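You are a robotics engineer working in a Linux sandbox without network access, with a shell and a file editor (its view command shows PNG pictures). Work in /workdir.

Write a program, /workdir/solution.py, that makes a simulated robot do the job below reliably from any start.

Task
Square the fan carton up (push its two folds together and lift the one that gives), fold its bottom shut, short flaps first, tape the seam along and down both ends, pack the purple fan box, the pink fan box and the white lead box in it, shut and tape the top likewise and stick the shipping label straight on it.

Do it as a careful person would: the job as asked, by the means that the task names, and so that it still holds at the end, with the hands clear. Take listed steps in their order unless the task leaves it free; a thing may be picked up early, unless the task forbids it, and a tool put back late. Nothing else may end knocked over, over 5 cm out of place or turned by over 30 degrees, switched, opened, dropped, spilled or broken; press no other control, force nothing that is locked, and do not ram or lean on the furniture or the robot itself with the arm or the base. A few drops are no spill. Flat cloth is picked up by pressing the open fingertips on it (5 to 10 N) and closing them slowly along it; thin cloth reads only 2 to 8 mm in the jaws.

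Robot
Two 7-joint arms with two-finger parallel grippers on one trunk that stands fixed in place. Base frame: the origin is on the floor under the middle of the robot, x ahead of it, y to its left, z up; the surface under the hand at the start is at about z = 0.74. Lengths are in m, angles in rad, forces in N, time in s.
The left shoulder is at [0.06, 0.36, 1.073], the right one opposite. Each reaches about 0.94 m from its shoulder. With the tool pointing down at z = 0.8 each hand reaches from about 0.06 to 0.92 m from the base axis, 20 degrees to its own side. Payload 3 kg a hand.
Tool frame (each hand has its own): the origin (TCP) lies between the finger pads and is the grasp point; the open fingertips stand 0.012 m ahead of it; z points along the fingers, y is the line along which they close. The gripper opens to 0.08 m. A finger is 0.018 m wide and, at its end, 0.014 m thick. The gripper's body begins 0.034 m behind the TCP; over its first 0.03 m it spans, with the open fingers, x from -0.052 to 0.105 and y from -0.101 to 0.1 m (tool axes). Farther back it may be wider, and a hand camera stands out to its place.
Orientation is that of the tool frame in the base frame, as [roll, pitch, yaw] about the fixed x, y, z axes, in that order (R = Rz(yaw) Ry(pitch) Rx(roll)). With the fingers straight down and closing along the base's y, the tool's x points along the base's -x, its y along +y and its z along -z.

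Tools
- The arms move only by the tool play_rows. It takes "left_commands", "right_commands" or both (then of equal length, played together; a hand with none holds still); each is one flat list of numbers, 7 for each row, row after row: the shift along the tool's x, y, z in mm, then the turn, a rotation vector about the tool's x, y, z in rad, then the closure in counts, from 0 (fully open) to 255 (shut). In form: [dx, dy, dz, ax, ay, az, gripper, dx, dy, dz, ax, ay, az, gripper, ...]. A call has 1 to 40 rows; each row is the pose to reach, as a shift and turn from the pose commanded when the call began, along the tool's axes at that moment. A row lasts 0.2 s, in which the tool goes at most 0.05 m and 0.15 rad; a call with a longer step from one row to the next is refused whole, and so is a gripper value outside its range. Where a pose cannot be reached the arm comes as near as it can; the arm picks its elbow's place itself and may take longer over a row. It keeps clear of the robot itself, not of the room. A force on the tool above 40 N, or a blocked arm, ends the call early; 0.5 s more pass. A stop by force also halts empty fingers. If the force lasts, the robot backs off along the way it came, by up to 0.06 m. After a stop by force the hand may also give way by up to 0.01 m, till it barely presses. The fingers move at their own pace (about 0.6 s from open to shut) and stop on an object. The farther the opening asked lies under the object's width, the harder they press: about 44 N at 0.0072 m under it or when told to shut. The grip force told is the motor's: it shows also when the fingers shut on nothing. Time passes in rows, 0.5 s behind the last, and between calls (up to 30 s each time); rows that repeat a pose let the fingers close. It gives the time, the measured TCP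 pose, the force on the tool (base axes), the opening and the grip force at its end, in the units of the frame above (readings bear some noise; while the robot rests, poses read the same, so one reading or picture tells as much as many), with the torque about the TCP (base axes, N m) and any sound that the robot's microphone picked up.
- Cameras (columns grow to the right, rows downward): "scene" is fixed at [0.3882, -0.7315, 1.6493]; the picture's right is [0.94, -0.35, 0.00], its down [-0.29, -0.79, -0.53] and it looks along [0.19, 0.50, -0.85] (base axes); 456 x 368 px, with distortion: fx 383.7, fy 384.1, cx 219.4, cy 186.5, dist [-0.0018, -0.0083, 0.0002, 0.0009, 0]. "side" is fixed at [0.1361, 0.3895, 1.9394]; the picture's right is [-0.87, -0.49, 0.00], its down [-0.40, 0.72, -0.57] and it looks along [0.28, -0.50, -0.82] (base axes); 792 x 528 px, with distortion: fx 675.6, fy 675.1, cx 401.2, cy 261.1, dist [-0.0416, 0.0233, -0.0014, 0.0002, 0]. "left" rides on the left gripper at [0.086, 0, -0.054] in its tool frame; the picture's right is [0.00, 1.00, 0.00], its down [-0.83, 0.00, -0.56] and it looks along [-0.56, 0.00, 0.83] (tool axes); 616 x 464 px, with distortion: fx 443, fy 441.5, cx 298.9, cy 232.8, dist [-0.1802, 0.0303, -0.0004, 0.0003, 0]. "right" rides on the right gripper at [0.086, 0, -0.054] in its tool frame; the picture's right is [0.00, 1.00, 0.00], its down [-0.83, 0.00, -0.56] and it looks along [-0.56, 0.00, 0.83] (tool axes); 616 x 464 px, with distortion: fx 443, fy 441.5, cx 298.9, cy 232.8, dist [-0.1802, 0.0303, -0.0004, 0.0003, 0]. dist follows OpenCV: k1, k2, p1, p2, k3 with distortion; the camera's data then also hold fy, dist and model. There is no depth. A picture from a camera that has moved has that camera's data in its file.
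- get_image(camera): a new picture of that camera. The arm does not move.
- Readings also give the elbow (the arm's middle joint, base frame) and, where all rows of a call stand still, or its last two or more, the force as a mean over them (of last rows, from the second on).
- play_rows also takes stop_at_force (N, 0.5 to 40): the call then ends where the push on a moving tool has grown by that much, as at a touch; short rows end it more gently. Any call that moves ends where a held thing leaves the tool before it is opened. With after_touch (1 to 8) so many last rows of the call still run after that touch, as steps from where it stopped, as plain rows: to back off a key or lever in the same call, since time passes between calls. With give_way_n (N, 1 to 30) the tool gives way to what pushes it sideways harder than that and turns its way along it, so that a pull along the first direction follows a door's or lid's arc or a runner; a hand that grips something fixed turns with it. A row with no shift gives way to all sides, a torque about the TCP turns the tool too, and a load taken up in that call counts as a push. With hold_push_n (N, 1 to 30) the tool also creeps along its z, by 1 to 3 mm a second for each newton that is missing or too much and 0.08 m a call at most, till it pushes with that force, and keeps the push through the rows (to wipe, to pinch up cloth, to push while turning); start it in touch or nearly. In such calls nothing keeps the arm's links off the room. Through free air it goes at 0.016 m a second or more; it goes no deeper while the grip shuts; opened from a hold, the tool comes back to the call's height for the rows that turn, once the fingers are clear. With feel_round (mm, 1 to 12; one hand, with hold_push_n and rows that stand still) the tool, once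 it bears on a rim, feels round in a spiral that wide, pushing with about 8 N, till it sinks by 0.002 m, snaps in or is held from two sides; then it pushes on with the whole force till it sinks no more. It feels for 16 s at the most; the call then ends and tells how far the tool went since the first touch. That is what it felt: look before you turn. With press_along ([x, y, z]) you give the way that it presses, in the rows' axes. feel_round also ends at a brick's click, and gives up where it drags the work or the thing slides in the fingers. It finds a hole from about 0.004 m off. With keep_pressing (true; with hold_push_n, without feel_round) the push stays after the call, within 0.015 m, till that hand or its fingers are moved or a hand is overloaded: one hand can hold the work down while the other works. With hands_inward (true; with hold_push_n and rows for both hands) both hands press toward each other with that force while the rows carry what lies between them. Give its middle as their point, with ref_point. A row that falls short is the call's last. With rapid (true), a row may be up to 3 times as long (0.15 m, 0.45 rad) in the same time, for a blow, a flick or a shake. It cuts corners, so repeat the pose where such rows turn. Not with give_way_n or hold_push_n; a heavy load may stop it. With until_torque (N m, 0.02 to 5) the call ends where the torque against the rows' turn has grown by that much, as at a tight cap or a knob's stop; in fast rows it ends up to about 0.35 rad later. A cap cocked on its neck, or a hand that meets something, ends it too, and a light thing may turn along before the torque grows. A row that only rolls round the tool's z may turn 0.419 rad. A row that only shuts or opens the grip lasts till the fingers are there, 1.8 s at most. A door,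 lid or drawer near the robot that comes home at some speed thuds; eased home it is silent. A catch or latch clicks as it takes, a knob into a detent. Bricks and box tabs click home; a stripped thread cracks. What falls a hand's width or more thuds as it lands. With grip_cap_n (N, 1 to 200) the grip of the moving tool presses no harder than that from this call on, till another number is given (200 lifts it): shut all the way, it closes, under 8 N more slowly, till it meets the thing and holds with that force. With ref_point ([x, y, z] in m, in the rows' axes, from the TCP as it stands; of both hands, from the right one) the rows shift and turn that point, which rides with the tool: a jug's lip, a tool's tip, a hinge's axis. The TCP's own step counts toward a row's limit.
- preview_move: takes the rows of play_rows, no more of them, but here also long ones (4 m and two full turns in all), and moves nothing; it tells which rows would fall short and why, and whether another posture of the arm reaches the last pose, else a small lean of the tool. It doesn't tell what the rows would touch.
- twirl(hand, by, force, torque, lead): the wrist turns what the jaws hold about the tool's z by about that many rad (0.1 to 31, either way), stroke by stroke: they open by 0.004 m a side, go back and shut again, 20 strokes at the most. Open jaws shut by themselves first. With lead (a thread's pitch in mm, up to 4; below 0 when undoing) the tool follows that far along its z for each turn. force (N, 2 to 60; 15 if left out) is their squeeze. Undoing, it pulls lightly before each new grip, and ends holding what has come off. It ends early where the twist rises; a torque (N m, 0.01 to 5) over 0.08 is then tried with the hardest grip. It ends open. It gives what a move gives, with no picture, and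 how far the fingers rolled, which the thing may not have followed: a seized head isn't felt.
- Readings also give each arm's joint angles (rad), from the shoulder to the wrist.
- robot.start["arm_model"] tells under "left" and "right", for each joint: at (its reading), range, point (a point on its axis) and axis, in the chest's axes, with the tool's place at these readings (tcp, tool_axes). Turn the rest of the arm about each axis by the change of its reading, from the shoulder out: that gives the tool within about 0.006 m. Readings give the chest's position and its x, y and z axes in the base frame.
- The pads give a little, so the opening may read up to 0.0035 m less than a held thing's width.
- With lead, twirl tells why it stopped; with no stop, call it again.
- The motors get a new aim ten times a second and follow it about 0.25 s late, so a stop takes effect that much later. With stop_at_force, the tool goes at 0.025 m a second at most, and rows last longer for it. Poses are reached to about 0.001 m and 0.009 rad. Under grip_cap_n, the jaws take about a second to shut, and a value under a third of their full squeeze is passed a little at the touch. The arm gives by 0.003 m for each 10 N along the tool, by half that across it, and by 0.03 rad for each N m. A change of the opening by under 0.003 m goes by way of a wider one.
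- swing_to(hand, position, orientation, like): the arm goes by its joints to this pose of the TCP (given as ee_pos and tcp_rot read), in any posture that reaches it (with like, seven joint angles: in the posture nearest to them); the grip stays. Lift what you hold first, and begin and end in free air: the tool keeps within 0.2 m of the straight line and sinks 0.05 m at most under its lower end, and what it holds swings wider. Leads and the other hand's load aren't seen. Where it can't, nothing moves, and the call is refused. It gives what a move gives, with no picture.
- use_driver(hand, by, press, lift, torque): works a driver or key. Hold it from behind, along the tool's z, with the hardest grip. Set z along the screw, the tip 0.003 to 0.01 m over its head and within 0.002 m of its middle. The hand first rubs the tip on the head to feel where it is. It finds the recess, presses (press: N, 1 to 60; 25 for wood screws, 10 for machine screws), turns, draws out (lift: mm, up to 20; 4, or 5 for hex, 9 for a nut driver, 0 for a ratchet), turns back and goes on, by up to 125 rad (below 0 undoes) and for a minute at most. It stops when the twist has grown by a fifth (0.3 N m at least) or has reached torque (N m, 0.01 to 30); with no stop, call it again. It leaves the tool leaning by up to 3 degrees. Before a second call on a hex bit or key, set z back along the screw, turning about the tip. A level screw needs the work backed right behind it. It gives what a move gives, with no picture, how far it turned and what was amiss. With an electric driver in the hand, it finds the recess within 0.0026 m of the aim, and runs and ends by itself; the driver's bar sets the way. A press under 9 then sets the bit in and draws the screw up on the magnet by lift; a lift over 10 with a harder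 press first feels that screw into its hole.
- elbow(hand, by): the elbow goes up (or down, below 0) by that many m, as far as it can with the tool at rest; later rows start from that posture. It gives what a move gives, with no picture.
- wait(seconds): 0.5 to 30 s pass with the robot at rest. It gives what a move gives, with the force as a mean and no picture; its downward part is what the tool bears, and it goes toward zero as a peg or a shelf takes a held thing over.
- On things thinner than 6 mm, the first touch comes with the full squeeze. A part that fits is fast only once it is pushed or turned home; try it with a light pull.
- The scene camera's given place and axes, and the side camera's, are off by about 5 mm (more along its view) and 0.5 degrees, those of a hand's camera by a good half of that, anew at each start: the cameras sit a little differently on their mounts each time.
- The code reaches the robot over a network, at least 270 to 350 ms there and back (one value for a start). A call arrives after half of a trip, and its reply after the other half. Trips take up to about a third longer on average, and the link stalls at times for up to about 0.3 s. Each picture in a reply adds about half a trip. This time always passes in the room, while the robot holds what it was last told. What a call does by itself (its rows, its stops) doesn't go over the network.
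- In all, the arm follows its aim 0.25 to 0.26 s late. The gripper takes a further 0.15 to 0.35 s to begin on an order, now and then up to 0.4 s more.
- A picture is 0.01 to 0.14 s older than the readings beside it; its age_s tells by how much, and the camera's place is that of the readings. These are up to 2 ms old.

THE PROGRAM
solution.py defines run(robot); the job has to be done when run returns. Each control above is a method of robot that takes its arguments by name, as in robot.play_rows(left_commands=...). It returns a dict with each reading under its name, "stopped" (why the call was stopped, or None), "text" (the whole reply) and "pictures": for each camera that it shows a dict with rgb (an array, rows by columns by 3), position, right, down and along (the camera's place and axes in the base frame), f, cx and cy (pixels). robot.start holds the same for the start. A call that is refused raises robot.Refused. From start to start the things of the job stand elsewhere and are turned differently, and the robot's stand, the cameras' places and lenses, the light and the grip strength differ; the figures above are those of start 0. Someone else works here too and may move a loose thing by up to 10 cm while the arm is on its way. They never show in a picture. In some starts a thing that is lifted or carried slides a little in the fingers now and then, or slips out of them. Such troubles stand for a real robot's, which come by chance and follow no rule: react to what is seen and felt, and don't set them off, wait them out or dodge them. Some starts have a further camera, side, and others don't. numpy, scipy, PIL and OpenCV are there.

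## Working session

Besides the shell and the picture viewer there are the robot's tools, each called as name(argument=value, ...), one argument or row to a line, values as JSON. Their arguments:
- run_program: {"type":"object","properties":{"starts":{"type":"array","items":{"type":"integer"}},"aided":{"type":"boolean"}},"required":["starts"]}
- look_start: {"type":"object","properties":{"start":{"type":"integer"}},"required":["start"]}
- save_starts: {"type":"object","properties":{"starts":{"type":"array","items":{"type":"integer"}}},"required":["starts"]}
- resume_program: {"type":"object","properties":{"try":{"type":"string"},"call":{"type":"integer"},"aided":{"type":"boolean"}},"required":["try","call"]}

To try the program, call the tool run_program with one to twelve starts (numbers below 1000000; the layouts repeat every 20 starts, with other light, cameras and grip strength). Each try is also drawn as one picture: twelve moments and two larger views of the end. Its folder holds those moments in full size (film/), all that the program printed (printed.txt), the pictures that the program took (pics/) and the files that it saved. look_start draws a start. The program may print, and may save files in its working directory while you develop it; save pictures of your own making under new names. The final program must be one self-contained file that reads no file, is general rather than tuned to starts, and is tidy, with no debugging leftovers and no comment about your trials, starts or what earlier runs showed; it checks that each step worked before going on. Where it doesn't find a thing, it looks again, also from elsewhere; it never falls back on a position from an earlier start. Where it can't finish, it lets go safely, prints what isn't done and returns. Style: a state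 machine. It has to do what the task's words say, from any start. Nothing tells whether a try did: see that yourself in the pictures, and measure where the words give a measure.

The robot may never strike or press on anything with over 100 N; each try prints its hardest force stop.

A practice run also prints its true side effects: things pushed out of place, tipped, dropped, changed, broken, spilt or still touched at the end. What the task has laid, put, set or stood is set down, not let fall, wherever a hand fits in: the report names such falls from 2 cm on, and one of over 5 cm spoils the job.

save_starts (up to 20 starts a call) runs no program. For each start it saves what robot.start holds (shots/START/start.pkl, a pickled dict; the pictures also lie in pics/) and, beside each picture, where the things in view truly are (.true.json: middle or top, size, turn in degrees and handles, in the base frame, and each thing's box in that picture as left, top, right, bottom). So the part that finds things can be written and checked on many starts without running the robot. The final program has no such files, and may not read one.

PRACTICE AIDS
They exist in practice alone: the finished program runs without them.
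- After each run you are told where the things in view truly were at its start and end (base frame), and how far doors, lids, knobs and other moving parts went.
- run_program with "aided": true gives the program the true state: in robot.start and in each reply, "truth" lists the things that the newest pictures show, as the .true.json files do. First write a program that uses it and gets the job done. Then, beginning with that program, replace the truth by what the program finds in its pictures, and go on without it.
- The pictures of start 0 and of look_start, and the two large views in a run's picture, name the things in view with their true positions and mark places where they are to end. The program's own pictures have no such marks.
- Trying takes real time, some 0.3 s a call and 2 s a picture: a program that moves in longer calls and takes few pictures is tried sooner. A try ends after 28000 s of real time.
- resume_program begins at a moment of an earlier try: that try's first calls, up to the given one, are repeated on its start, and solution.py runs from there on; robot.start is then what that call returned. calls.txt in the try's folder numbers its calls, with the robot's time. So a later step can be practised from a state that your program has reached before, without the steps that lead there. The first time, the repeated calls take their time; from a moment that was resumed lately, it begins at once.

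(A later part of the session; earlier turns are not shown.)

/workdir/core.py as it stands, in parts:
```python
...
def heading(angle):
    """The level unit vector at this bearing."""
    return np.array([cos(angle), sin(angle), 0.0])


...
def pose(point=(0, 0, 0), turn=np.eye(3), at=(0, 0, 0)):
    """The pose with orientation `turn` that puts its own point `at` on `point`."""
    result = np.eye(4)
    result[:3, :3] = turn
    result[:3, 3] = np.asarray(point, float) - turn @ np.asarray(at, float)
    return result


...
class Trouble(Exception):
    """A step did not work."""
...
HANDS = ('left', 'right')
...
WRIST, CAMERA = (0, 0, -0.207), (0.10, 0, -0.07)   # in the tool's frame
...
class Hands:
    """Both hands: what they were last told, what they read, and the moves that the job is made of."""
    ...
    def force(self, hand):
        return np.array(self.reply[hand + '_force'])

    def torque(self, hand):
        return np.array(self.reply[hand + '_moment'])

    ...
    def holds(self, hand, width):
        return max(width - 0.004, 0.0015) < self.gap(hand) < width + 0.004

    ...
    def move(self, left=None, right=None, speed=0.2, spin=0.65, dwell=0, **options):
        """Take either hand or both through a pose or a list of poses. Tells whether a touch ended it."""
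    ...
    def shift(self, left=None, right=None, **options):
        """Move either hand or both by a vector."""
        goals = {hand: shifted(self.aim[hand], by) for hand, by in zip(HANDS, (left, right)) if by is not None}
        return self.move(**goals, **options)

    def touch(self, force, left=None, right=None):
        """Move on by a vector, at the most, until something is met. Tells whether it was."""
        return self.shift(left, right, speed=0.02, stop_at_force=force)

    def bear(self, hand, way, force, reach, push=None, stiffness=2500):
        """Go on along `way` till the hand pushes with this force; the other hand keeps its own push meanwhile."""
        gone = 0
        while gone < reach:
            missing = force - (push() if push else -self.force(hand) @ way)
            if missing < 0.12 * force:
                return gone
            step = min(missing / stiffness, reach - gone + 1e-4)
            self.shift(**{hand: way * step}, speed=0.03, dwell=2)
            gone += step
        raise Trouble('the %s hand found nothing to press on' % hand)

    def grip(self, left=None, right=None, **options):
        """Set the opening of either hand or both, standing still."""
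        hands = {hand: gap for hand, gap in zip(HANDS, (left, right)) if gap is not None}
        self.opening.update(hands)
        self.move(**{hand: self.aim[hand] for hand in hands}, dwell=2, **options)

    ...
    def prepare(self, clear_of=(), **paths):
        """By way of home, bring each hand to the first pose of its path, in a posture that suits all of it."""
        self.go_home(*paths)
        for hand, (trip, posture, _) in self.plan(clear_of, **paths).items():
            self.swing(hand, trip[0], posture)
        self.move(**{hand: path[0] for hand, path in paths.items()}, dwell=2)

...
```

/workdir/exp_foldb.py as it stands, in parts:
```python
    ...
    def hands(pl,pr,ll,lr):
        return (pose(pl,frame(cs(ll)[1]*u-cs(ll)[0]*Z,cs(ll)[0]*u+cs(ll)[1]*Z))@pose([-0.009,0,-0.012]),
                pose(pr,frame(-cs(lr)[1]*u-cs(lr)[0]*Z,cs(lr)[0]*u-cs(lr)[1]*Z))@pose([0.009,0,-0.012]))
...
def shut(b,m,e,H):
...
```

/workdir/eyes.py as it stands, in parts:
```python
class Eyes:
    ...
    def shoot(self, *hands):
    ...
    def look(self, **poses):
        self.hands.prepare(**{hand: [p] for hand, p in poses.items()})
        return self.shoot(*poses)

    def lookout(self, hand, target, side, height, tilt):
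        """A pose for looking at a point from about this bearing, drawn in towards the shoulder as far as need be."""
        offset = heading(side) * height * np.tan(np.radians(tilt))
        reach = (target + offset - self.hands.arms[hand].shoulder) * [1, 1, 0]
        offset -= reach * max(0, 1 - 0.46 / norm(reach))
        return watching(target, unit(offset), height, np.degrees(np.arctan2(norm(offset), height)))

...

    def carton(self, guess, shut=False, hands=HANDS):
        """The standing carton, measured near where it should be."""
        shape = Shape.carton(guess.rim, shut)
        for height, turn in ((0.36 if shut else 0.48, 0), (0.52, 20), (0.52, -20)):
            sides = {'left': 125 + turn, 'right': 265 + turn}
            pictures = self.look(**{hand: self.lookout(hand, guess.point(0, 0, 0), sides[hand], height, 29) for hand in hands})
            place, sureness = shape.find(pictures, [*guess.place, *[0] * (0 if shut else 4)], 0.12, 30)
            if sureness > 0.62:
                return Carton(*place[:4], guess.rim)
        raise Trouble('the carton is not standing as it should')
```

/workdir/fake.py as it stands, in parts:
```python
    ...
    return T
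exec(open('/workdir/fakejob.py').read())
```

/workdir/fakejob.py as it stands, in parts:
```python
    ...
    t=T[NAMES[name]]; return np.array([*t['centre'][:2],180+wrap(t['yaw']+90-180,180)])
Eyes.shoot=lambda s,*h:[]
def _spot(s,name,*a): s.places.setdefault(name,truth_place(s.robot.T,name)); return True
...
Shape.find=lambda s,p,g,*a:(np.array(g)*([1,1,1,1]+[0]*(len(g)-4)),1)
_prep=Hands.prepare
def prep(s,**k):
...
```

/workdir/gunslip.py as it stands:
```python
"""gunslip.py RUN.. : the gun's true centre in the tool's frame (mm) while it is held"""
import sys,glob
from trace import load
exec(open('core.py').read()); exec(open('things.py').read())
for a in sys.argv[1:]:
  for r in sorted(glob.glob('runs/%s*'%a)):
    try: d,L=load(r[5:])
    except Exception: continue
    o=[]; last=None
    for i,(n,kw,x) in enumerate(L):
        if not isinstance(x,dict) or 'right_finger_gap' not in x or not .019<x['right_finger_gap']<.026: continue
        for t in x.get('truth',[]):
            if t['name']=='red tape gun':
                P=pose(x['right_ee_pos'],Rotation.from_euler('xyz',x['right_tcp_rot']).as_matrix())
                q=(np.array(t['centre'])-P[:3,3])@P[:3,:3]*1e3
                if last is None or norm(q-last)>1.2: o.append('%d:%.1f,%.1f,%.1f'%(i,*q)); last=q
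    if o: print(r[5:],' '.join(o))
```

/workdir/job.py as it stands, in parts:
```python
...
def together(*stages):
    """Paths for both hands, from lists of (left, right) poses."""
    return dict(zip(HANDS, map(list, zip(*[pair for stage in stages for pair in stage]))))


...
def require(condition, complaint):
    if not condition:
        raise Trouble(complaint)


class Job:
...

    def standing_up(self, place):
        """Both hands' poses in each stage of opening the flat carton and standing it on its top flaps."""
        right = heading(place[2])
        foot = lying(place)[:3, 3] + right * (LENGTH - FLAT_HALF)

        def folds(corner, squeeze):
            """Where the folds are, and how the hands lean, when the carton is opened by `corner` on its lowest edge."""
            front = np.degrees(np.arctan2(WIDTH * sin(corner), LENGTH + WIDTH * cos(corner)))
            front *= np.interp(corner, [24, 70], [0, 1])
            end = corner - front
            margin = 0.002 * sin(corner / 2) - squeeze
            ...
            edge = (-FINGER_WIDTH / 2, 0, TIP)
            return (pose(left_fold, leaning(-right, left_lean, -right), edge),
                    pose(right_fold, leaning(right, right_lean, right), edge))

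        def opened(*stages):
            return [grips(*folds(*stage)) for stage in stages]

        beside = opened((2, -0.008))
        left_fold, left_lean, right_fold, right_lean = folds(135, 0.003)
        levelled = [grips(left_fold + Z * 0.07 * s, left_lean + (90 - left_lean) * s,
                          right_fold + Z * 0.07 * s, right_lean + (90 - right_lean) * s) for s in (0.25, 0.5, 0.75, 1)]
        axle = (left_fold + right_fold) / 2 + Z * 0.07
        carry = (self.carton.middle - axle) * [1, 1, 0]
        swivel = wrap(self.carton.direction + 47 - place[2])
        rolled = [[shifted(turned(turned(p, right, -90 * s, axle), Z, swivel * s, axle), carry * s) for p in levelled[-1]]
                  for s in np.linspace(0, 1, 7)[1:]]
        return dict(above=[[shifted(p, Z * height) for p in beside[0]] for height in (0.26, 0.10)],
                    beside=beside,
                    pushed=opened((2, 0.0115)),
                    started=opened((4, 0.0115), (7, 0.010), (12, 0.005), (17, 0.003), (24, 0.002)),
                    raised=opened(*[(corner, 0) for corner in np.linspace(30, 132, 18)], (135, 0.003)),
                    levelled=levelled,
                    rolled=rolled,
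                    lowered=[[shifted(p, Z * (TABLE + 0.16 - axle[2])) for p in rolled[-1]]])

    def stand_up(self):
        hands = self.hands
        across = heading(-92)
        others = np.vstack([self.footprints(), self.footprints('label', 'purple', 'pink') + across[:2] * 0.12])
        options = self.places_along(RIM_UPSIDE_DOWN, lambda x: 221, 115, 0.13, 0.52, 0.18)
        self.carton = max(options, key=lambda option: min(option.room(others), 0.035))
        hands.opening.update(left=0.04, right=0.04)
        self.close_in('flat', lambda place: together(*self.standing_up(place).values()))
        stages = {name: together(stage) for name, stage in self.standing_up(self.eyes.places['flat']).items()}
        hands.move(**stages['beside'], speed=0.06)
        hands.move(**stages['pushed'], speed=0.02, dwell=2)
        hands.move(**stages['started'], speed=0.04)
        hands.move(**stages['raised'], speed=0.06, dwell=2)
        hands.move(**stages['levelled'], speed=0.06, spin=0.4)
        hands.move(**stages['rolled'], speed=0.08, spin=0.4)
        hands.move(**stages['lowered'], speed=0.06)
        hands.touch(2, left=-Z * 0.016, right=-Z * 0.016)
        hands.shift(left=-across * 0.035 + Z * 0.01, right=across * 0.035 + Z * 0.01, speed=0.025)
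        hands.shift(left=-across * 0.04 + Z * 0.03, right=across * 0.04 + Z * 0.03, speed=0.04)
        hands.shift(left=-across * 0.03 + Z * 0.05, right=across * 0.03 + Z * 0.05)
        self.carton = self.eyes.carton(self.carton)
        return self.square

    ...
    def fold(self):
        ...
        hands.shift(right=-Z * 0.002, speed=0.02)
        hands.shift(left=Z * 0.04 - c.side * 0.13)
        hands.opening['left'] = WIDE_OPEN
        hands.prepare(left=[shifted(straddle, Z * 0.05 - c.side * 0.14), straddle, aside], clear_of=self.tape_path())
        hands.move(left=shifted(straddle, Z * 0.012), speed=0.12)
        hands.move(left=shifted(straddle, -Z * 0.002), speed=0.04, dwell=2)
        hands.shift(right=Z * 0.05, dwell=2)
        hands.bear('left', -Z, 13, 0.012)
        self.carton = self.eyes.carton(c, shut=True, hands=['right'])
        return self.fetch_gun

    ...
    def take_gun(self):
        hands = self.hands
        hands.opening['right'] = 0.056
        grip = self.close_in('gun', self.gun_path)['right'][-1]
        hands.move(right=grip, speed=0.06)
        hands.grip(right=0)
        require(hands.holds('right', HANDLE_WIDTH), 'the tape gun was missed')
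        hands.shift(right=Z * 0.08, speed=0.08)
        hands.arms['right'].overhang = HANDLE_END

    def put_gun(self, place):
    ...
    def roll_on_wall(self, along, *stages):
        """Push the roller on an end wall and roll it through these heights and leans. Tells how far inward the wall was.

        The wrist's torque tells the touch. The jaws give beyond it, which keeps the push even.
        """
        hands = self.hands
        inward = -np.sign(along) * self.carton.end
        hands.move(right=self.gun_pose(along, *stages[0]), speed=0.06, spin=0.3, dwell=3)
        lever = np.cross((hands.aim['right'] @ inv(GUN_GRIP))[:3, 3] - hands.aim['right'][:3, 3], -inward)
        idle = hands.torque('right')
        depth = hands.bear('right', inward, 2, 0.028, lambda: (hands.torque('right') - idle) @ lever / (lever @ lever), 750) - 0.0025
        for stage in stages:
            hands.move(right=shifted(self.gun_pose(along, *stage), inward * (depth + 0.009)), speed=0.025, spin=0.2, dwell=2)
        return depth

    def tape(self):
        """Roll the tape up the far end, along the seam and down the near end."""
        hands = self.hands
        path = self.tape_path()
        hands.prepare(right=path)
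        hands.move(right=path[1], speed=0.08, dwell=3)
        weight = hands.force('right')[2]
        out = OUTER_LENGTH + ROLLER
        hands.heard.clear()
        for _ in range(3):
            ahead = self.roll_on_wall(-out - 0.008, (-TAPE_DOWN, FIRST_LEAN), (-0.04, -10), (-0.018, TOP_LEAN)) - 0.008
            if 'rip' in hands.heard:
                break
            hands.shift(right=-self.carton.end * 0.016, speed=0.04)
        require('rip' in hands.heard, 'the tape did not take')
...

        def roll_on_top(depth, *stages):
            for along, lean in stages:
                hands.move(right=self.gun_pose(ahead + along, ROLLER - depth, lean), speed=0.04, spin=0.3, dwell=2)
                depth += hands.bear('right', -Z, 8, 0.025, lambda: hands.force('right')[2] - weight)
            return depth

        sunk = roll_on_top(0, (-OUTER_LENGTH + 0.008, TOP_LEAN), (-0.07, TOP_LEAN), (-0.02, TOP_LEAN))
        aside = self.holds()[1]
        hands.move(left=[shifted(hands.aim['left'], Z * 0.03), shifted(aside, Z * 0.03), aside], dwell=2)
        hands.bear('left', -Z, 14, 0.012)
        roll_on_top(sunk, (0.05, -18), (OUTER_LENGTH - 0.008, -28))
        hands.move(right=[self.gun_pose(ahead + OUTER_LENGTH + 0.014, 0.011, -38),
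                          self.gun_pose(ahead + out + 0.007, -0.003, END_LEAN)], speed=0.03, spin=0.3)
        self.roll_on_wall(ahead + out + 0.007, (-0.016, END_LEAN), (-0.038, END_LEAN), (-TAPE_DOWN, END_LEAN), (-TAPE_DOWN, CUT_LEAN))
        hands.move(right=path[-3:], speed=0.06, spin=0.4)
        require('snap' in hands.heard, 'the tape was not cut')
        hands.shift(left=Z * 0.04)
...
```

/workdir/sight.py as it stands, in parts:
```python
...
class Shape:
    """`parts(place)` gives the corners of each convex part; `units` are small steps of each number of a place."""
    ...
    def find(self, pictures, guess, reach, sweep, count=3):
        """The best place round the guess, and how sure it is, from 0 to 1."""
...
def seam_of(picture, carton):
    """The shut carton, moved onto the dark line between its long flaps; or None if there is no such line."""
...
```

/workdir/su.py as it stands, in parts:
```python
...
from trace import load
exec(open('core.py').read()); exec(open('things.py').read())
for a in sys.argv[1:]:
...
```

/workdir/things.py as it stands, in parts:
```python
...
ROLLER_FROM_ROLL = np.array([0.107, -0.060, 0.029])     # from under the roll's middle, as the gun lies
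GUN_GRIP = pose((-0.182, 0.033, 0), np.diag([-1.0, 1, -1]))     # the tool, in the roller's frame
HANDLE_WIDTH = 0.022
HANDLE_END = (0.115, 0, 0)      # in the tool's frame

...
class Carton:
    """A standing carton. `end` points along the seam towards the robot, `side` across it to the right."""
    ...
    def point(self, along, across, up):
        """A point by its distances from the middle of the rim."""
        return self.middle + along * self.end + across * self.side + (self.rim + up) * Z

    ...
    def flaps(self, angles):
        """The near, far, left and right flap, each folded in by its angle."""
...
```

View /workdir/v/a.jpg

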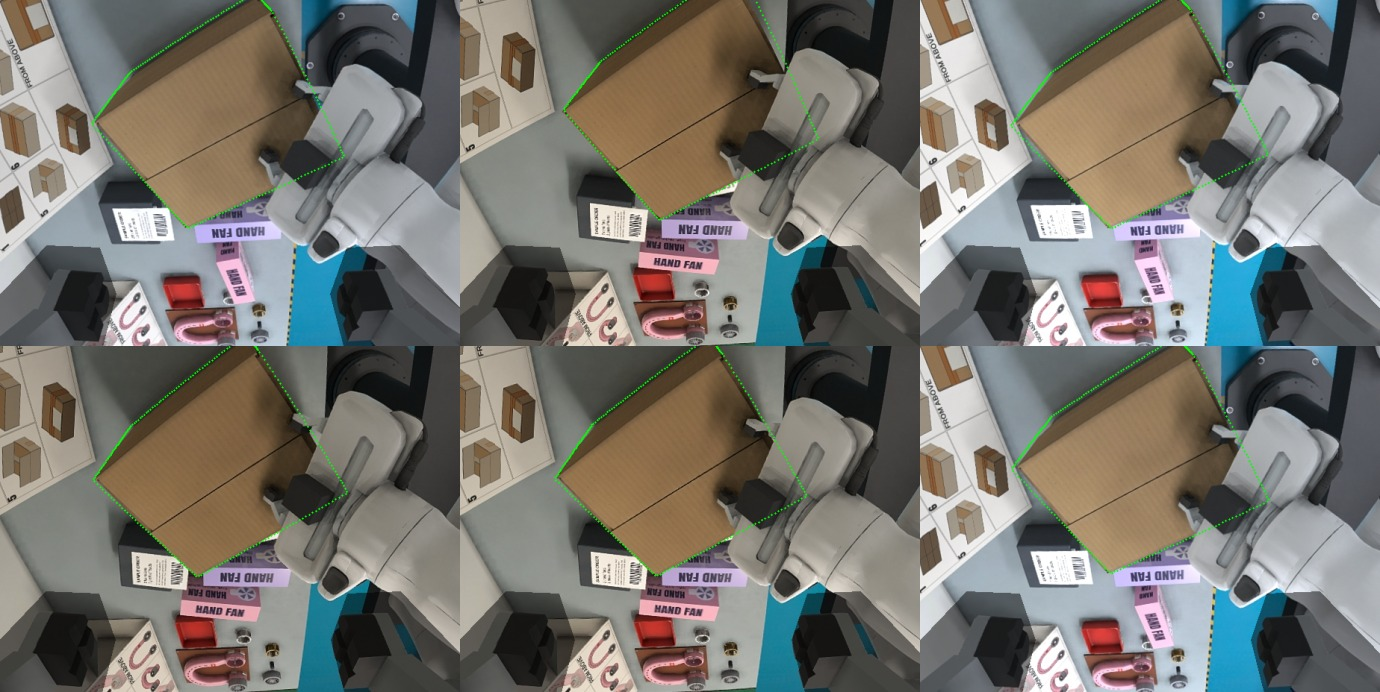

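```bash
cd /workdir
python3 - <<'E'
s=open('core.py').read()
old=s[s.index("    def bear(self"):s.index("    def grip(self")]
s=s.replace(old,'''    def bear(self, force, reach, push=None, stiffness=2500, **ways):
        """Move either hand or both on along their ways till they push with this force. Tells how far that was.

        Unlike a touch, this leaves the other hand's push as it is.
        """
        gone = 0
        while gone < reach:
            missing = force - (push() if push else np.mean([-self.force(hand) @ way for hand, way in ways.items()]))
            if missing < min(0.12 * force, 1.5):
                return gone
            step = min(missing / stiffness, reach - gone + 1e-4)
            self.shift(**{hand: way * step for hand, way in ways.items()}, speed=0.03, dwell=2)
            gone += step
        raise Trouble('nothing to press on for: %s' % ' and '.join(ways))

''')
open('core.py','w').write(s)

import re
s=open('job.py').read()
s=re.sub(r"bear\('(\w+)', -Z, (\d+), ([\d.]+)\)",r"bear(\2, \3, \1=-Z)",s)
s=s.replace("hands.bear('right', inward, 2, 0.028, lambda: (hands.torque('right') - idle) @ lever / (lever @ lever), 750)","hands.bear(2, 0.028, lambda: (hands.torque('right') - idle) @ lever / (lever @ lever), 750, right=inward)")
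s=s.replace("hands.bear('right', -Z, 8, 0.025, lambda: hands.force('right')[2] - weight)","hands.bear(8, 0.025, lambda: hands.force('right')[2] - weight, right=-Z)")
s=s.replace('''    def standing_up(self, place):
        """Both hands' poses in each stage of opening the flat carton and standing it on its top flaps."""
''','''    def standing_up(self, place, push=0.0115, hold=0.003):
        """Both hands' poses in each stage of opening the flat carton and standing it on its top flaps.

        Each hand aims past its fold: by `push` to make the carton give, and by `hold` to carry it.
        """
''')
s=s.replace("folds(135, 0.003)","folds(135, hold)")
s=s.replace('''                    pushed=opened((2, 0.0115)),
                    started=opened((4, 0.0115), (7, 0.010), (12, 0.005), (17, 0.003), (24, 0.002)),
                    raised=opened(*[(corner, 0) for corner in np.linspace(30, 132, 18)], (135, 0.003)),
''','''                    pushed=opened((2, push)),
                    started=opened((4, push), (7, push), (12, push - 0.001), (17, push - 0.0025), (24, push - 0.005), (30, 0.004)),
                    raised=opened((36, 0.002), *[(corner, 0) for corner in np.linspace(42, 132, 16)], (135, hold)),
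''')
old=s[s.index("        stages = {name: together(stage) for name, stage in self.standing_up(self.eyes"):s.index("        hands.touch(2, left=-Z * 0.016")]
s=s.replace(old,'''        place, push, hold = self.eyes.places['flat'], 0.0115, 0.003
        inward = dict(left=heading(place[2]), right=-heading(place[2]))

        def play(stage, **options):
            hands.move(**together(self.standing_up(place, push, hold)[stage]), **options)

        play('beside', speed=0.06)
        play('pushed', speed=0.02, dwell=3)
        push += hands.bear(32, 0.008, **inward)
        play('started', speed=0.025)
        play('raised', speed=0.06, dwell=3)
        hold += hands.bear(7, 0.006, **inward)
        play('levelled', speed=0.06, spin=0.4)
        play('rolled', speed=0.08, spin=0.4)
        play('lowered', speed=0.06)
''')
s=s.replace("self.carton = self.eyes.carton(c, shut=True, hands=['right'])","self.carton = self.eyes.seam(c)")
s=s.replace('''        hands.shift(right=Z * 0.08, speed=0.08)
        hands.arms['right'].overhang = HANDLE_END
''','''        self.eyes.shoot('right')
        hands.shift(right=Z * 0.08, speed=0.06)
        hands.arms['right'].overhang = HANDLE_END
''')
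s=s.replace('''        hands.prepare(right=path)
        hands.move(right=path[1], speed=0.08, dwell=3)
''','''        hands.move(right=pose(hands.home['right'], path[0][:3, :3], WRIST), speed=0.1, spin=0.4)
        hands.prepare(right=path)
        self.eyes.shoot('right')
        hands.move(right=path[1], speed=0.08, dwell=3)
''')
s=s.replace('''        aside = self.holds()[1]
        hands.move(left=[shifted''','''        require(hands.heard.count('rip') > 3 and 'snap' not in hands.heard, 'the tape did not follow the seam')
        aside = self.holds()[1]
        hands.move(left=[shifted''')
open('job.py','w').write(s)

s=open('things.py').read()
s=s.replace("pose((-0.182, 0.033, 0)","pose((-0.178, 0.033, 0)").replace("HANDLE_END = (0.115","HANDLE_END = (0.119")
open('things.py','w').write(s)

s=open('eyes.py').read()
old=s[s.index("    def carton(self"):]
s=s.replace(old,'''    def views(self, carton, height, hands=HANDS):
        """Sets of pictures of the standing carton, each from other sides."""
        for turn, up in ((0, height), (20, 0.52), (-20, 0.52)):
            sides = {'left': 125 + turn, 'right': 265 + turn}
            yield self.look(**{hand: self.lookout(hand, carton.point(0, 0, 0), sides[hand], up, 29) for hand in hands})

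    def carton(self, guess, shut=False):
        """The standing carton, measured near where it should be."""
        for pictures in self.views(guess, 0.42 if shut else 0.48):
            place, sureness = Shape.carton(guess.rim, shut).find(pictures, [*guess.place, *[0] * (0 if shut else 4)], 0.12, 30)
            if sureness > 0.62:
                return Carton(*place[:4], guess.rim)
        raise Trouble('the carton is not standing as it should')

    def seam(self, guess):
        """The carton, measured by its seam, while the left hand holds it shut."""
        for pictures in self.views(guess, 0.42, ['right']):
            place, sureness = Shape.carton(guess.rim, True).find(pictures, guess.place, 0.05, 15)
            found = sureness > 0.5 and seam_of(pictures[0], Carton(*place, guess.rim))
            if found:
                return found
        raise Trouble('the flaps are not shut')
''')
open('eyes.py','w').write(s)
s=open('fakejob.py').read()
s=s.replace("_prep=Hands.prepare","seam_of=lambda p,c:c\n_prep=Hands.prepare").replace("Eyes.shoot=lambda s,*h:[]","Eyes.shoot=lambda s,*h:[None]")
open('fakejob.py','w').write(s)
E
grep -n "bear(" job.py; export OMP_NUM_THREADS=1 OPENBLAS_NUM_THREADS=1; LENIENT=1 ./mk.sh; time python3 fake.py
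```

```text
141:            hands.bear(5, 0.008, right=-Z)
210:        push += hands.bear(32, 0.008, **inward)
213:        hold += hands.bear(7, 0.006, **inward)
312:        hands.bear(13, 0.012, left=-Z)
383:        depth = hands.bear(2, 0.028, lambda: (hands.torque('right') - idle) @ lever / (lever @ lever), 750, right=inward) - 0.0025
411:                depth += hands.bear(8, 0.025, lambda: hands.force('right')[2] - weight, right=-Z)
418:        hands.bear(14, 0.012, left=-Z)
594:            hands.bear(12, 0.008, right=-Z)
 0 sta:0.52,-0.35,221 squ:0.52,-0.28,205 tur:0.48,-0.32,180 squ:0.52,-0.27,205 t=959
     stand_up: lJ 0.054 j3@sta217
 1 sta:0.38,-0.17,221 squ:0.40,-0.12,220 tur:0.41,-0.12,180 squ:0.40,-0.12,220 t=995
     tape: rC -0.021 leaflet:link12@tap395
     label: AA -0.012 l7/7@lab593
 2 sta:0.53,-0.24,221 squ:0.54,-0.19,201 tur:0.53,-0.23,180 squ:0.54,-0.12,201 t=967
 3 sta:0.46,-0.36,221 squ:0.48,-0.34,210 tur:0.46,-0.36,180 squ:0.48,-0.26,210 t=1007
     stand_up: lJ 0.060 j5@pla206
     fold: AA -0.041 l12/0@fol292
     white: rC 0.003 label:h18@pac529
     tape: lE -0.004 [ 0.46 -0.02  1.02]@tap426; rC 0.002 leaflet:link12@tap395
 4 sta:0.43,-0.24,221 squ:0.45,-0.14,215 tur:0.46,-0.15,180 squ:0.45,-0.14,215 t=946
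     turn_over: lC 0.002 purple:h54@tur469
     white: lC 0.007 label:h56@pac528
     tape: rC 0.005 leaflet:link12@tap395
 5 sta:0.43,-0.25,221 squ:0.45,-0.19,214 tur:0.46,-0.22,180 squ:0.45,-0.19,214 t=954
     tape: rC 0.004 leaflet:link12@tap395
 6 sta:0.52,-0.16,221 squ:0.52,-0.12,205 tur:0.48,-0.15,180 squ:0.52,-0.12,205 t=933
     label: AA 0.010 l39/8@lab597
 7 sta:0.43,-0.15,221 squ:0.45,-0.12,214 tur:0.46,-0.12,180 squ:0.45,-0.12,214 t=946
     tape: rC 0.004 leaflet:link12@tap395
 8 sta:0.43,-0.18,221 squ:0.45,-0.14,215 tur:0.46,-0.18,180 squ:0.45,-0.12,215 t=969
     label: AA -0.022 l7/7@lab593
 9 sta:0.52,-0.31,221 squ:0.52,-0.23,205 tur:0.47,-0.27,180 squ:0.52,-0.23,205 t=974
10 sta:0.52,-0.20,221 squ:0.52,-0.14,205 tur:0.48,-0.17,180 squ:0.52,-0.12,205 t=938
     white: lC 0.001 label:h24@pac529
11 sta:0.52,-0.18,221 squ:0.52,-0.12,205 tur:0.50,-0.17,180 squ:0.52,-0.12,205 t=938
     label: AA -0.011 l8/6@lab597; HH 0.004 r8/body@lab597
12 sta:0.48,-0.29,221 squ:0.50,-0.20,207 tur:0.46,-0.25,180 squ:0.50,-0.18,207 t=955
13 sta:0.48,-0.32,221 squ:0.50,-0.25,207 tur:0.46,-0.27,180 squ:0.50,-0.24,207 t=960
14 sta:0.38,-0.25,221 squ:0.40,-0.19,220 tur:0.41,-0.22,180 squ:0.40,-0.17,220 t=961
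     stand_up: rE -0.008 [ 0.4  -0.4   1.08]@loo24
     square: rJ 0.029 j4@car236
     tape: lE -0.045 [0.42 0.02 1.02]@tap426; lJ 0.000 j3@tap426; rC -0.021 leaflet:link12@tap395
15 sta:0.48,-0.25,221 squ:0.50,-0.20,207 tur:0.46,-0.24,180 squ:0.50,-0.18,207 t=966
     stand_up: rC 0.002 red:h33@pla206
16 sta:0.54,-0.22,221 squ:0.55,-0.15,198 tur:0.54,-0.19,180 squ:0.55,-0.15,198 t=942
17 sta:0.63,-0.25,221 squ:0.64,-0.16,182 tur:0.63,-0.15,180 whi:0.63,-0.21,180 squ:0.64,-0.16,182 t=998
     stand_up: lJ 0.061 j4@pla206
     return_gun: rC 0.005 leaflet:h104@put348
     fold: lJ 0.037 j1@fol302
     return_gun: rC 0.005 leaflet:h104@put348
18 sta:0.57,-0.24,221 squ:0.57,-0.17,193 tur:0.57,-0.22,180 squ:0.57,-0.16,193 t=944
     stand_up: lC 0.006 white:h76@pla206
     label: AA 0.019 l39/9@lab596
19 sta:0.38,-0.24,221 squ:0.40,-0.20,220 tur:0.41,-0.22,180 squ:0.40,-0.14,220 t=980
     stand_up: rJ 0.015 j2@pla206
     square: rJ 0.029 j4@car236
     tape: rC -0.020 leaflet:link12@tap395
real	5m27.318s
user	10m32.029s
sys	0m0.270s
```

run_program(
  starts=[26,22,30,36],
  aided=true,
)

```text
start 26: the program ran to its end; ended at 931 s after 403 calls; force stops 0; side effects: none; picture: runs/045_start26/film.png
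truly, at the start (base frame, m): purple fan box middle [0.504, 0.169, 0.778], turned -97.0 degrees; fan carton inside top [0.422, -0.122, 0.843], turned -80.0 degrees; pink fan box middle [0.569, 0.272, 0.778], turned 77.0 degrees; white lead box middle [0.448, 0.082, 0.76], turned -79.0 degrees; shipping label middle [0.679, 0.138, 0.815], turned -103.0 degrees; red scrap tray middle [0.648, 0.425, 0.755], turned -90.0 degrees; new impeller middle [0.523, 0.465, 0.752], turned -90.0 degrees; label feeder middle [0.704, 0.132, 0.777], turned -103.0 degrees; fan carton left wall middle [0.462, -0.094, 0.749], turned to 2.0 degrees (shut 90.0, open 0.0); fan carton left top flap middle [0.558, -0.077, 0.749], turned to 0.0 degrees (shut 90.0, open 0.0); fan carton front top flap middle [0.566, -0.096, 0.742], turned to 0.0 degrees (shut 90.0, open 0.0); fan carton back wall middle [0.502, -0.31, 0.753], turned to 178.0 degrees (shut 90.0, open 0.0); fan carton back top flap middle [0.601, -0.292, 0.753], turned to 0.0 degrees (shut 90.0, open 0.0); fan carton right wall middle [0.505, -0.33, 0.745], turned to 2.0 degrees (shut 90.0, open 0.0); fan carton right top flap middle [0.601, -0.313, 0.745], turned to -0.0 degrees (shut 90.0, open 0.0); broken impeller middle [0.443, 0.545, 0.752], turned -90.0 degrees
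truly, at the end (base frame, m): fan carton middle [0.478, -0.028, 0.792], turned 24.0 degrees; purple fan box middle [0.601, -0.083, 0.785], turned -154.0 degrees; fan carton inside top [0.519, -0.121, 0.748], turned 24.0 degrees; pink fan box middle [0.441, -0.158, 0.785], turned 23.0 degrees; white lead box middle [0.522, -0.12, 0.763], turned -154.0 degrees; shipping label middle [0.496, -0.079, 0.845], turned -66.0 degrees; fan carton front top flap middle [0.498, -0.074, 0.843], turned to 90.1 degrees (shut 90.0, open 0.0); fan carton back top flap middle [0.545, -0.166, 0.843], turned to 89.8 degrees (shut 90.0, open 0.0); fan carton left top flap middle [0.456, -0.147, 0.839], turned to 89.9 degrees (shut 90.0, open 0.0); fan carton right top flap middle [0.587, -0.093, 0.839], turned to 89.9 degrees (shut 90.0, open 0.0); fan carton back wall middle [0.565, -0.212, 0.792], turned to 91.9 degrees (shut 90.0, open 0.0); fan carton left wall middle [0.41, -0.169, 0.792], turned to 88.1 degrees (shut 90.0, open 0.0)
truly, parts that move: fan carton left wall turns from 90 (shut) to 0 (open) degrees: 2 at the start, 2 to 135 on the way, 88.1 at the end; fan carton left top flap turns from 90 (shut) to 0 (open) degrees: 0 at the start, -0.3 to 95.1 on the way, 89.9 at the end; fan carton front top flap turns from 90 (shut) to 0 (open) degrees: 0 at the start, -1.5 to 90.2 on the way, 90.1 at the end; fan carton back wall turns from 90 (shut) to 0 (open) degrees: 178 at the start, 45 to 178 on the way, 91.9 at the end; fan carton back top flap turns from 90 (shut) to 0 (open) degrees: 0 at the start, -15.2 to 90.2 on the way, 89.8 at the end; fan carton right wall turns from 90 (shut) to 0 (open) degrees: 2 at the start, 2 to 135 on the way, 88.1 at the end; fan carton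 right top flap turns from 90 (shut) to 0 (open) degrees: -0 at the start, -0.4 to 94.3 on the way, 89.9 at the end; fan carton back bottom flap turns from 90 (shut) to 0 (open) degrees: 0 at the start, -12.6 to 90.2 on the way, 90 at the end
#0 survey
#12 make_room
#12 stand_up
#39 square
#55 fold
#83 fetch_gun
#93 tape
#132 return_gun
#139 turn_over
#162 pack
#192 pack
#222 pack
#244 square
#260 fold
#289 fetch_gun
#299 tape
#318 WARN the tape did not follow the seam
#337 return_gun
#344 label

start 22: the program ran to its end; ended at 983 s after 415 calls; force stops 0; side effects: none; picture: runs/045_start22/film.png
truly, at the start (base frame, m): fan carton middle [0.561, -0.196, 0.742], turned -98.0 degrees; purple fan box middle [0.531, 0.086, 0.778], turned -91.0 degrees; fan carton inside top [0.517, -0.19, 0.843], turned -98.0 degrees; pink fan box middle [0.546, 0.26, 0.778], turned 10.0 degrees; white lead box middle [0.593, 0.004, 0.76], turned -83.0 degrees; shipping label middle [0.721, 0.049, 0.815], turned -94.0 degrees; fan carton back bottom flap middle [0.432, -0.38, 0.753], turned to 0.0 degrees (shut 90.0, open 0.0); label feeder middle [0.747, 0.047, 0.777], turned -94.0 degrees; fan carton back wall middle [0.533, -0.394, 0.753], turned to 178.0 degrees (shut 90.0, open 0.0); fan carton left bottom flap middle [0.467, -0.162, 0.749], turned to 0.0 degrees (shut 90.0, open 0.0); fan carton front bottom flap middle [0.461, -0.182, 0.742], turned to 0.0 degrees (shut 90.0, open 0.0); fan carton left wall middle [0.564, -0.176, 0.749], turned to 2.0 degrees (shut 90.0, open 0.0); fan carton right bottom flap middle [0.433, -0.4, 0.745], turned to -0.0 degrees (shut 90.0, open 0.0); fan carton right wall middle [0.53, -0.414, 0.745],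 turned to 2.0 degrees (shut 90.0, open 0.0); new impeller middle [0.573, 0.415, 0.752], turned -90.0 degrees; red scrap tray middle [0.698, 0.375, 0.755], turned -90.0 degrees
truly, at the end (base frame, m): fan carton middle [0.493, -0.029, 0.792], turned 22.0 degrees; purple fan box middle [0.616, -0.086, 0.785], turned 23.0 degrees; fan carton inside top [0.53, -0.123, 0.748], turned 22.0 degrees; pink fan box middle [0.454, -0.155, 0.785], turned -157.0 degrees; white lead box middle [0.532, -0.12, 0.765], turned 23.0 degrees; shipping label middle [0.51, -0.08, 0.845], turned -68.0 degrees; fan carton front top flap middle [0.511, -0.076, 0.843], turned to 90.1 degrees (shut 90.0, open 0.0); fan carton back top flap middle [0.555, -0.168, 0.843], turned to 89.8 degrees (shut 90.0, open 0.0); fan carton left top flap middle [0.467, -0.147, 0.839], turned to 89.9 degrees (shut 90.0, open 0.0); fan carton right top flap middle [0.6, -0.097, 0.839], turned to 89.9 degrees (shut 90.0, open 0.0); fan carton back wall middle [0.574, -0.216, 0.792], turned to 91.8 degrees (shut 90.0, open 0.0); fan carton left wall middle [0.42, -0.167, 0.792], turned to 88.2 degrees (shut 90.0, open 0.0)
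truly, parts that move: fan carton back bottom flap turns from 90 (shut) to 0 (open) degrees: 0 at the start, -15.7 to 90.2 on the way, 90 at the end; fan carton back wall turns from 90 (shut) to 0 (open) degrees: 178 at the start, 45 to 178 on the way, 91.8 at the end; fan carton left bottom flap turns from 90 (shut) to 0 (open) degrees: 0 at the start, 0 to 95.9 on the way, 89.8 at the end; fan carton front bottom flap turns from 90 (shut) to 0 (open) degrees: 0 at the start, 0 to 90.2 on the way, 90 at the end; fan carton left wall turns from 90 (shut) to 0 (open) degrees: 2 at the start, 2 to 135 on the way, 88.2 at the end; fan carton right bottom flap turns from 90 (shut) to 0 (open) degrees: -0 at the start, -0 to 95.1 on the way, 89.8 at the end; fan carton right wall turns from 90 (shut) to 0 (open) degrees: 2 at the start, 2 to 135 on the way, 88.2 at the end; fan carton back top flap turns from 90 (shut) to 0 (open) degrees: 0 at the start, -14.5 to 90.2 on the way, 89.8 at the end
#0 survey
#12 make_room
#12 stand_up
#39 square
#71 fold
#99 fetch_gun
#109 tape
#148 return_gun
#155 turn_over
#178 pack
#208 pack
#238 pack
#260 square
#276 fold
#304 fetch_gun
#314 tape
#333 WARN the tape did not follow the seam
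#349 return_gun
#356 label

start 30: the program ran to its end; ended at 973 s after 414 calls; force stops 0; side effects: none; picture: runs/045_start30/film.png
truly, at the start (base frame, m): fan carton middle [0.502, -0.131, 0.742], turned -81.0 degrees; purple fan box middle [0.472, 0.169, 0.778], turned -99.0 degrees; fan carton inside top [0.458, -0.138, 0.843], turned -81.0 degrees; pink fan box middle [0.513, 0.273, 0.778], turned -79.0 degrees; white lead box middle [0.578, 0.066, 0.76], turned -109.0 degrees; shipping label middle [0.693, 0.102, 0.815], turned -78.0 degrees; label feeder middle [0.719, 0.107, 0.777], turned -78.0 degrees; fan carton left wall middle [0.499, -0.111, 0.749], turned to 2.0 degrees (shut 90.0, open 0.0); new impeller middle [0.523, 0.465, 0.752], turned -90.0 degrees; red scrap tray middle [0.648, 0.425, 0.755], turned -90.0 degrees; fan carton left bottom flap middle [0.403, -0.126, 0.749], turned to 0.0 degrees (shut 90.0, open 0.0); fan carton back wall middle [0.532, -0.329, 0.753], turned to 178.0 degrees (shut 90.0, open 0.0); fan carton front bottom flap middle [0.402, -0.146, 0.742], turned to 0.0 degrees (shut 90.0, open 0.0); fan carton left top flap middle [0.595, -0.097, 0.749], turned to 0.0 degrees (shut 90.0, open 0.0); fan carton back bottom flap middle [0.432, -0.344, 0.753], turned to 0.0 degrees (shut 90.0, open 0.0); fan carton front top flap middle [0.602, -0.116, 0.742], turned to 0.0 degrees (shut 90.0, open 0.0)
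truly, at the end (base frame, m): fan carton middle [0.471, -0.033, 0.792], turned 26.0 degrees; purple fan box middle [0.598, -0.083, 0.785], turned -153.0 degrees; fan carton inside top [0.515, -0.125, 0.748], turned 26.0 degrees; pink fan box middle [0.44, -0.16, 0.785], turned -153.0 degrees; white lead box middle [0.519, -0.124, 0.763], turned -152.0 degrees; shipping label middle [0.49, -0.083, 0.845], turned -63.0 degrees; fan carton front top flap middle [0.493, -0.079, 0.843], turned to 90.1 degrees (shut 90.0, open 0.0); fan carton back top flap middle [0.543, -0.168, 0.843], turned to 89.6 degrees (shut 90.0, open 0.0); fan carton left top flap middle [0.453, -0.153, 0.839], turned to 89.9 degrees (shut 90.0, open 0.0); fan carton right top flap middle [0.583, -0.094, 0.839], turned to 89.9 degrees (shut 90.0, open 0.0); fan carton back wall middle [0.565, -0.214, 0.792], turned to 91.9 degrees (shut 90.0, open 0.0); fan carton left wall middle [0.408, -0.176, 0.792], turned to 88.1 degrees (shut 90.0, open 0.0)
truly, parts that move: fan carton left wall turns from 90 (shut) to 0 (open) degrees: 2 at the start, 2 to 135 on the way, 88.1 at the end; fan carton left bottom flap turns from 90 (shut) to 0 (open) degrees: 0 at the start, -0.3 to 96.7 on the way, 89.8 at the end; fan carton back wall turns from 90 (shut) to 0 (open) degrees: 178 at the start, 45 to 178 on the way, 91.9 at the end; fan carton front bottom flap turns from 90 (shut) to 0 (open) degrees: 0 at the start, -0.1 to 90.2 on the way, 90 at the end; fan carton left top flap turns from 90 (shut) to 0 (open) degrees: 0 at the start, 0 to 96.3 on the way, 89.9 at the end; fan carton back bottom flap turns from 90 (shut) to 0 (open) degrees: 0 at the start, -14.4 to 90.2 on the way, 90 at the end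; fan carton front top flap turns from 90 (shut) to 0 (open) degrees: 0 at the start, -0.3 to 90.2 on the way, 90.1 at the end; fan carton right bottom flap turns from 90 (shut) to 0 (open) degrees: -0 at the start, -0 to 95.6 on the way, 89.8 at the end
#0 survey
#12 make_room
#12 stand_up
#39 square
#71 fold
#100 fetch_gun
#110 tape
#146 return_gun
#153 turn_over
#176 pack
#206 pack
#236 pack
#258 square
#274 fold
#303 fetch_gun
#313 tape
#332 WARN the tape did not follow the seam
#350 return_gun
#357 label

start 36: the program ran to its end; ended at 966 s after 412 calls; force stops 0; side effects: none; picture: runs/045_start36/film.png
truly, at the start (base frame, m): fan carton middle [0.588, -0.162, 0.742], turned -96.0 degrees; purple fan box middle [0.513, 0.154, 0.778], turned -87.0 degrees; fan carton inside top [0.543, -0.157, 0.843], turned -96.0 degrees; pink fan box middle [0.537, 0.317, 0.778], turned -81.0 degrees; white lead box middle [0.489, 0.045, 0.76], turned -64.0 degrees; shipping label middle [0.714, 0.074, 0.815], turned -91.0 degrees; fan carton left top flap middle [0.687, -0.152, 0.749], turned to 0.0 degrees (shut 90.0, open 0.0); fan carton left wall middle [0.59, -0.142, 0.749], turned to 2.0 degrees (shut 90.0, open 0.0); fan carton front top flap middle [0.689, -0.172, 0.742], turned to 0.0 degrees (shut 90.0, open 0.0); fan carton back top flap middle [0.669, -0.371, 0.753], turned to 0.0 degrees (shut 90.0, open 0.0); fan carton back wall middle [0.568, -0.361, 0.753], turned to 178.0 degrees (shut 90.0, open 0.0); fan carton left bottom flap middle [0.493, -0.132, 0.749], turned to 0.0 degrees (shut 90.0, open 0.0); fan carton front bottom flap middle [0.487, -0.152, 0.742], turned to 0.0 degrees (shut 90.0, open 0.0); label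 feeder middle [0.74, 0.073, 0.777], turned -91.0 degrees; fan carton back bottom flap middle [0.467, -0.351, 0.753], turned to 0.0 degrees (shut 90.0, open 0.0); leaflet middle [0.948, -0.246, 0.873], turned -86.0 degrees
truly, at the end (base frame, m): fan carton middle [0.494, -0.028, 0.792], turned 22.0 degrees; purple fan box middle [0.615, -0.085, 0.785], turned 23.0 degrees; fan carton inside top [0.532, -0.122, 0.748], turned 22.0 degrees; pink fan box middle [0.452, -0.153, 0.785], turned -158.0 degrees; white lead box middle [0.535, -0.118, 0.763], turned 24.0 degrees; shipping label middle [0.511, -0.077, 0.845], turned -66.0 degrees; fan carton front top flap middle [0.513, -0.075, 0.843], turned to 90.1 degrees (shut 90.0, open 0.0); fan carton back top flap middle [0.557, -0.167, 0.843], turned to 89.8 degrees (shut 90.0, open 0.0); fan carton left top flap middle [0.469, -0.146, 0.839], turned to 89.8 degrees (shut 90.0, open 0.0); fan carton right top flap middle [0.602, -0.095, 0.839], turned to 89.8 degrees (shut 90.0, open 0.0); fan carton back wall middle [0.576, -0.214, 0.792], turned to 91.9 degrees (shut 90.0, open 0.0); fan carton left wall middle [0.422, -0.167, 0.792], turned to 88.1 degrees (shut 90.0, open 0.0)
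truly, parts that move: fan carton left top flap turns from 90 (shut) to 0 (open) degrees: 0 at the start, 0 to 95 on the way, 89.8 at the end; fan carton left wall turns from 90 (shut) to 0 (open) degrees: 2 at the start, 2 to 135 on the way, 88.1 at the end; fan carton front top flap turns from 90 (shut) to 0 (open) degrees: 0 at the start, -1 to 90.2 on the way, 90.1 at the end; fan carton back top flap turns from 90 (shut) to 0 (open) degrees: 0 at the start, -14.9 to 90.2 on the way, 89.8 at the end; fan carton back wall turns from 90 (shut) to 0 (open) degrees: 178 at the start, 45 to 178 on the way, 91.9 at the end; fan carton left bottom flap turns from 90 (shut) to 0 (open) degrees: 0 at the start, 0 to 94.8 on the way, 89.8 at the end; fan carton front bottom flap turns from 90 (shut) to 0 (open) degrees: 0 at the start, -0.8 to 90.2 on the way, 90 at the end; fan carton back bottom flap turns from 90 (shut) to 0 (open) degrees: 0 at the start, -14.1 to 90.2 on the way, 90 at the end
#0 survey
#12 make_room
#12 stand_up
#39 square
#55 fold
#83 fetch_gun
#93 tape
#129 return_gun
#136 turn_over
#159 pack
#189 pack
#219 pack
#257 square
#273 fold
#301 fetch_gun
#311 tape
#330 WARN the tape did not follow the seam
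#347 return_gun
#354 label
```

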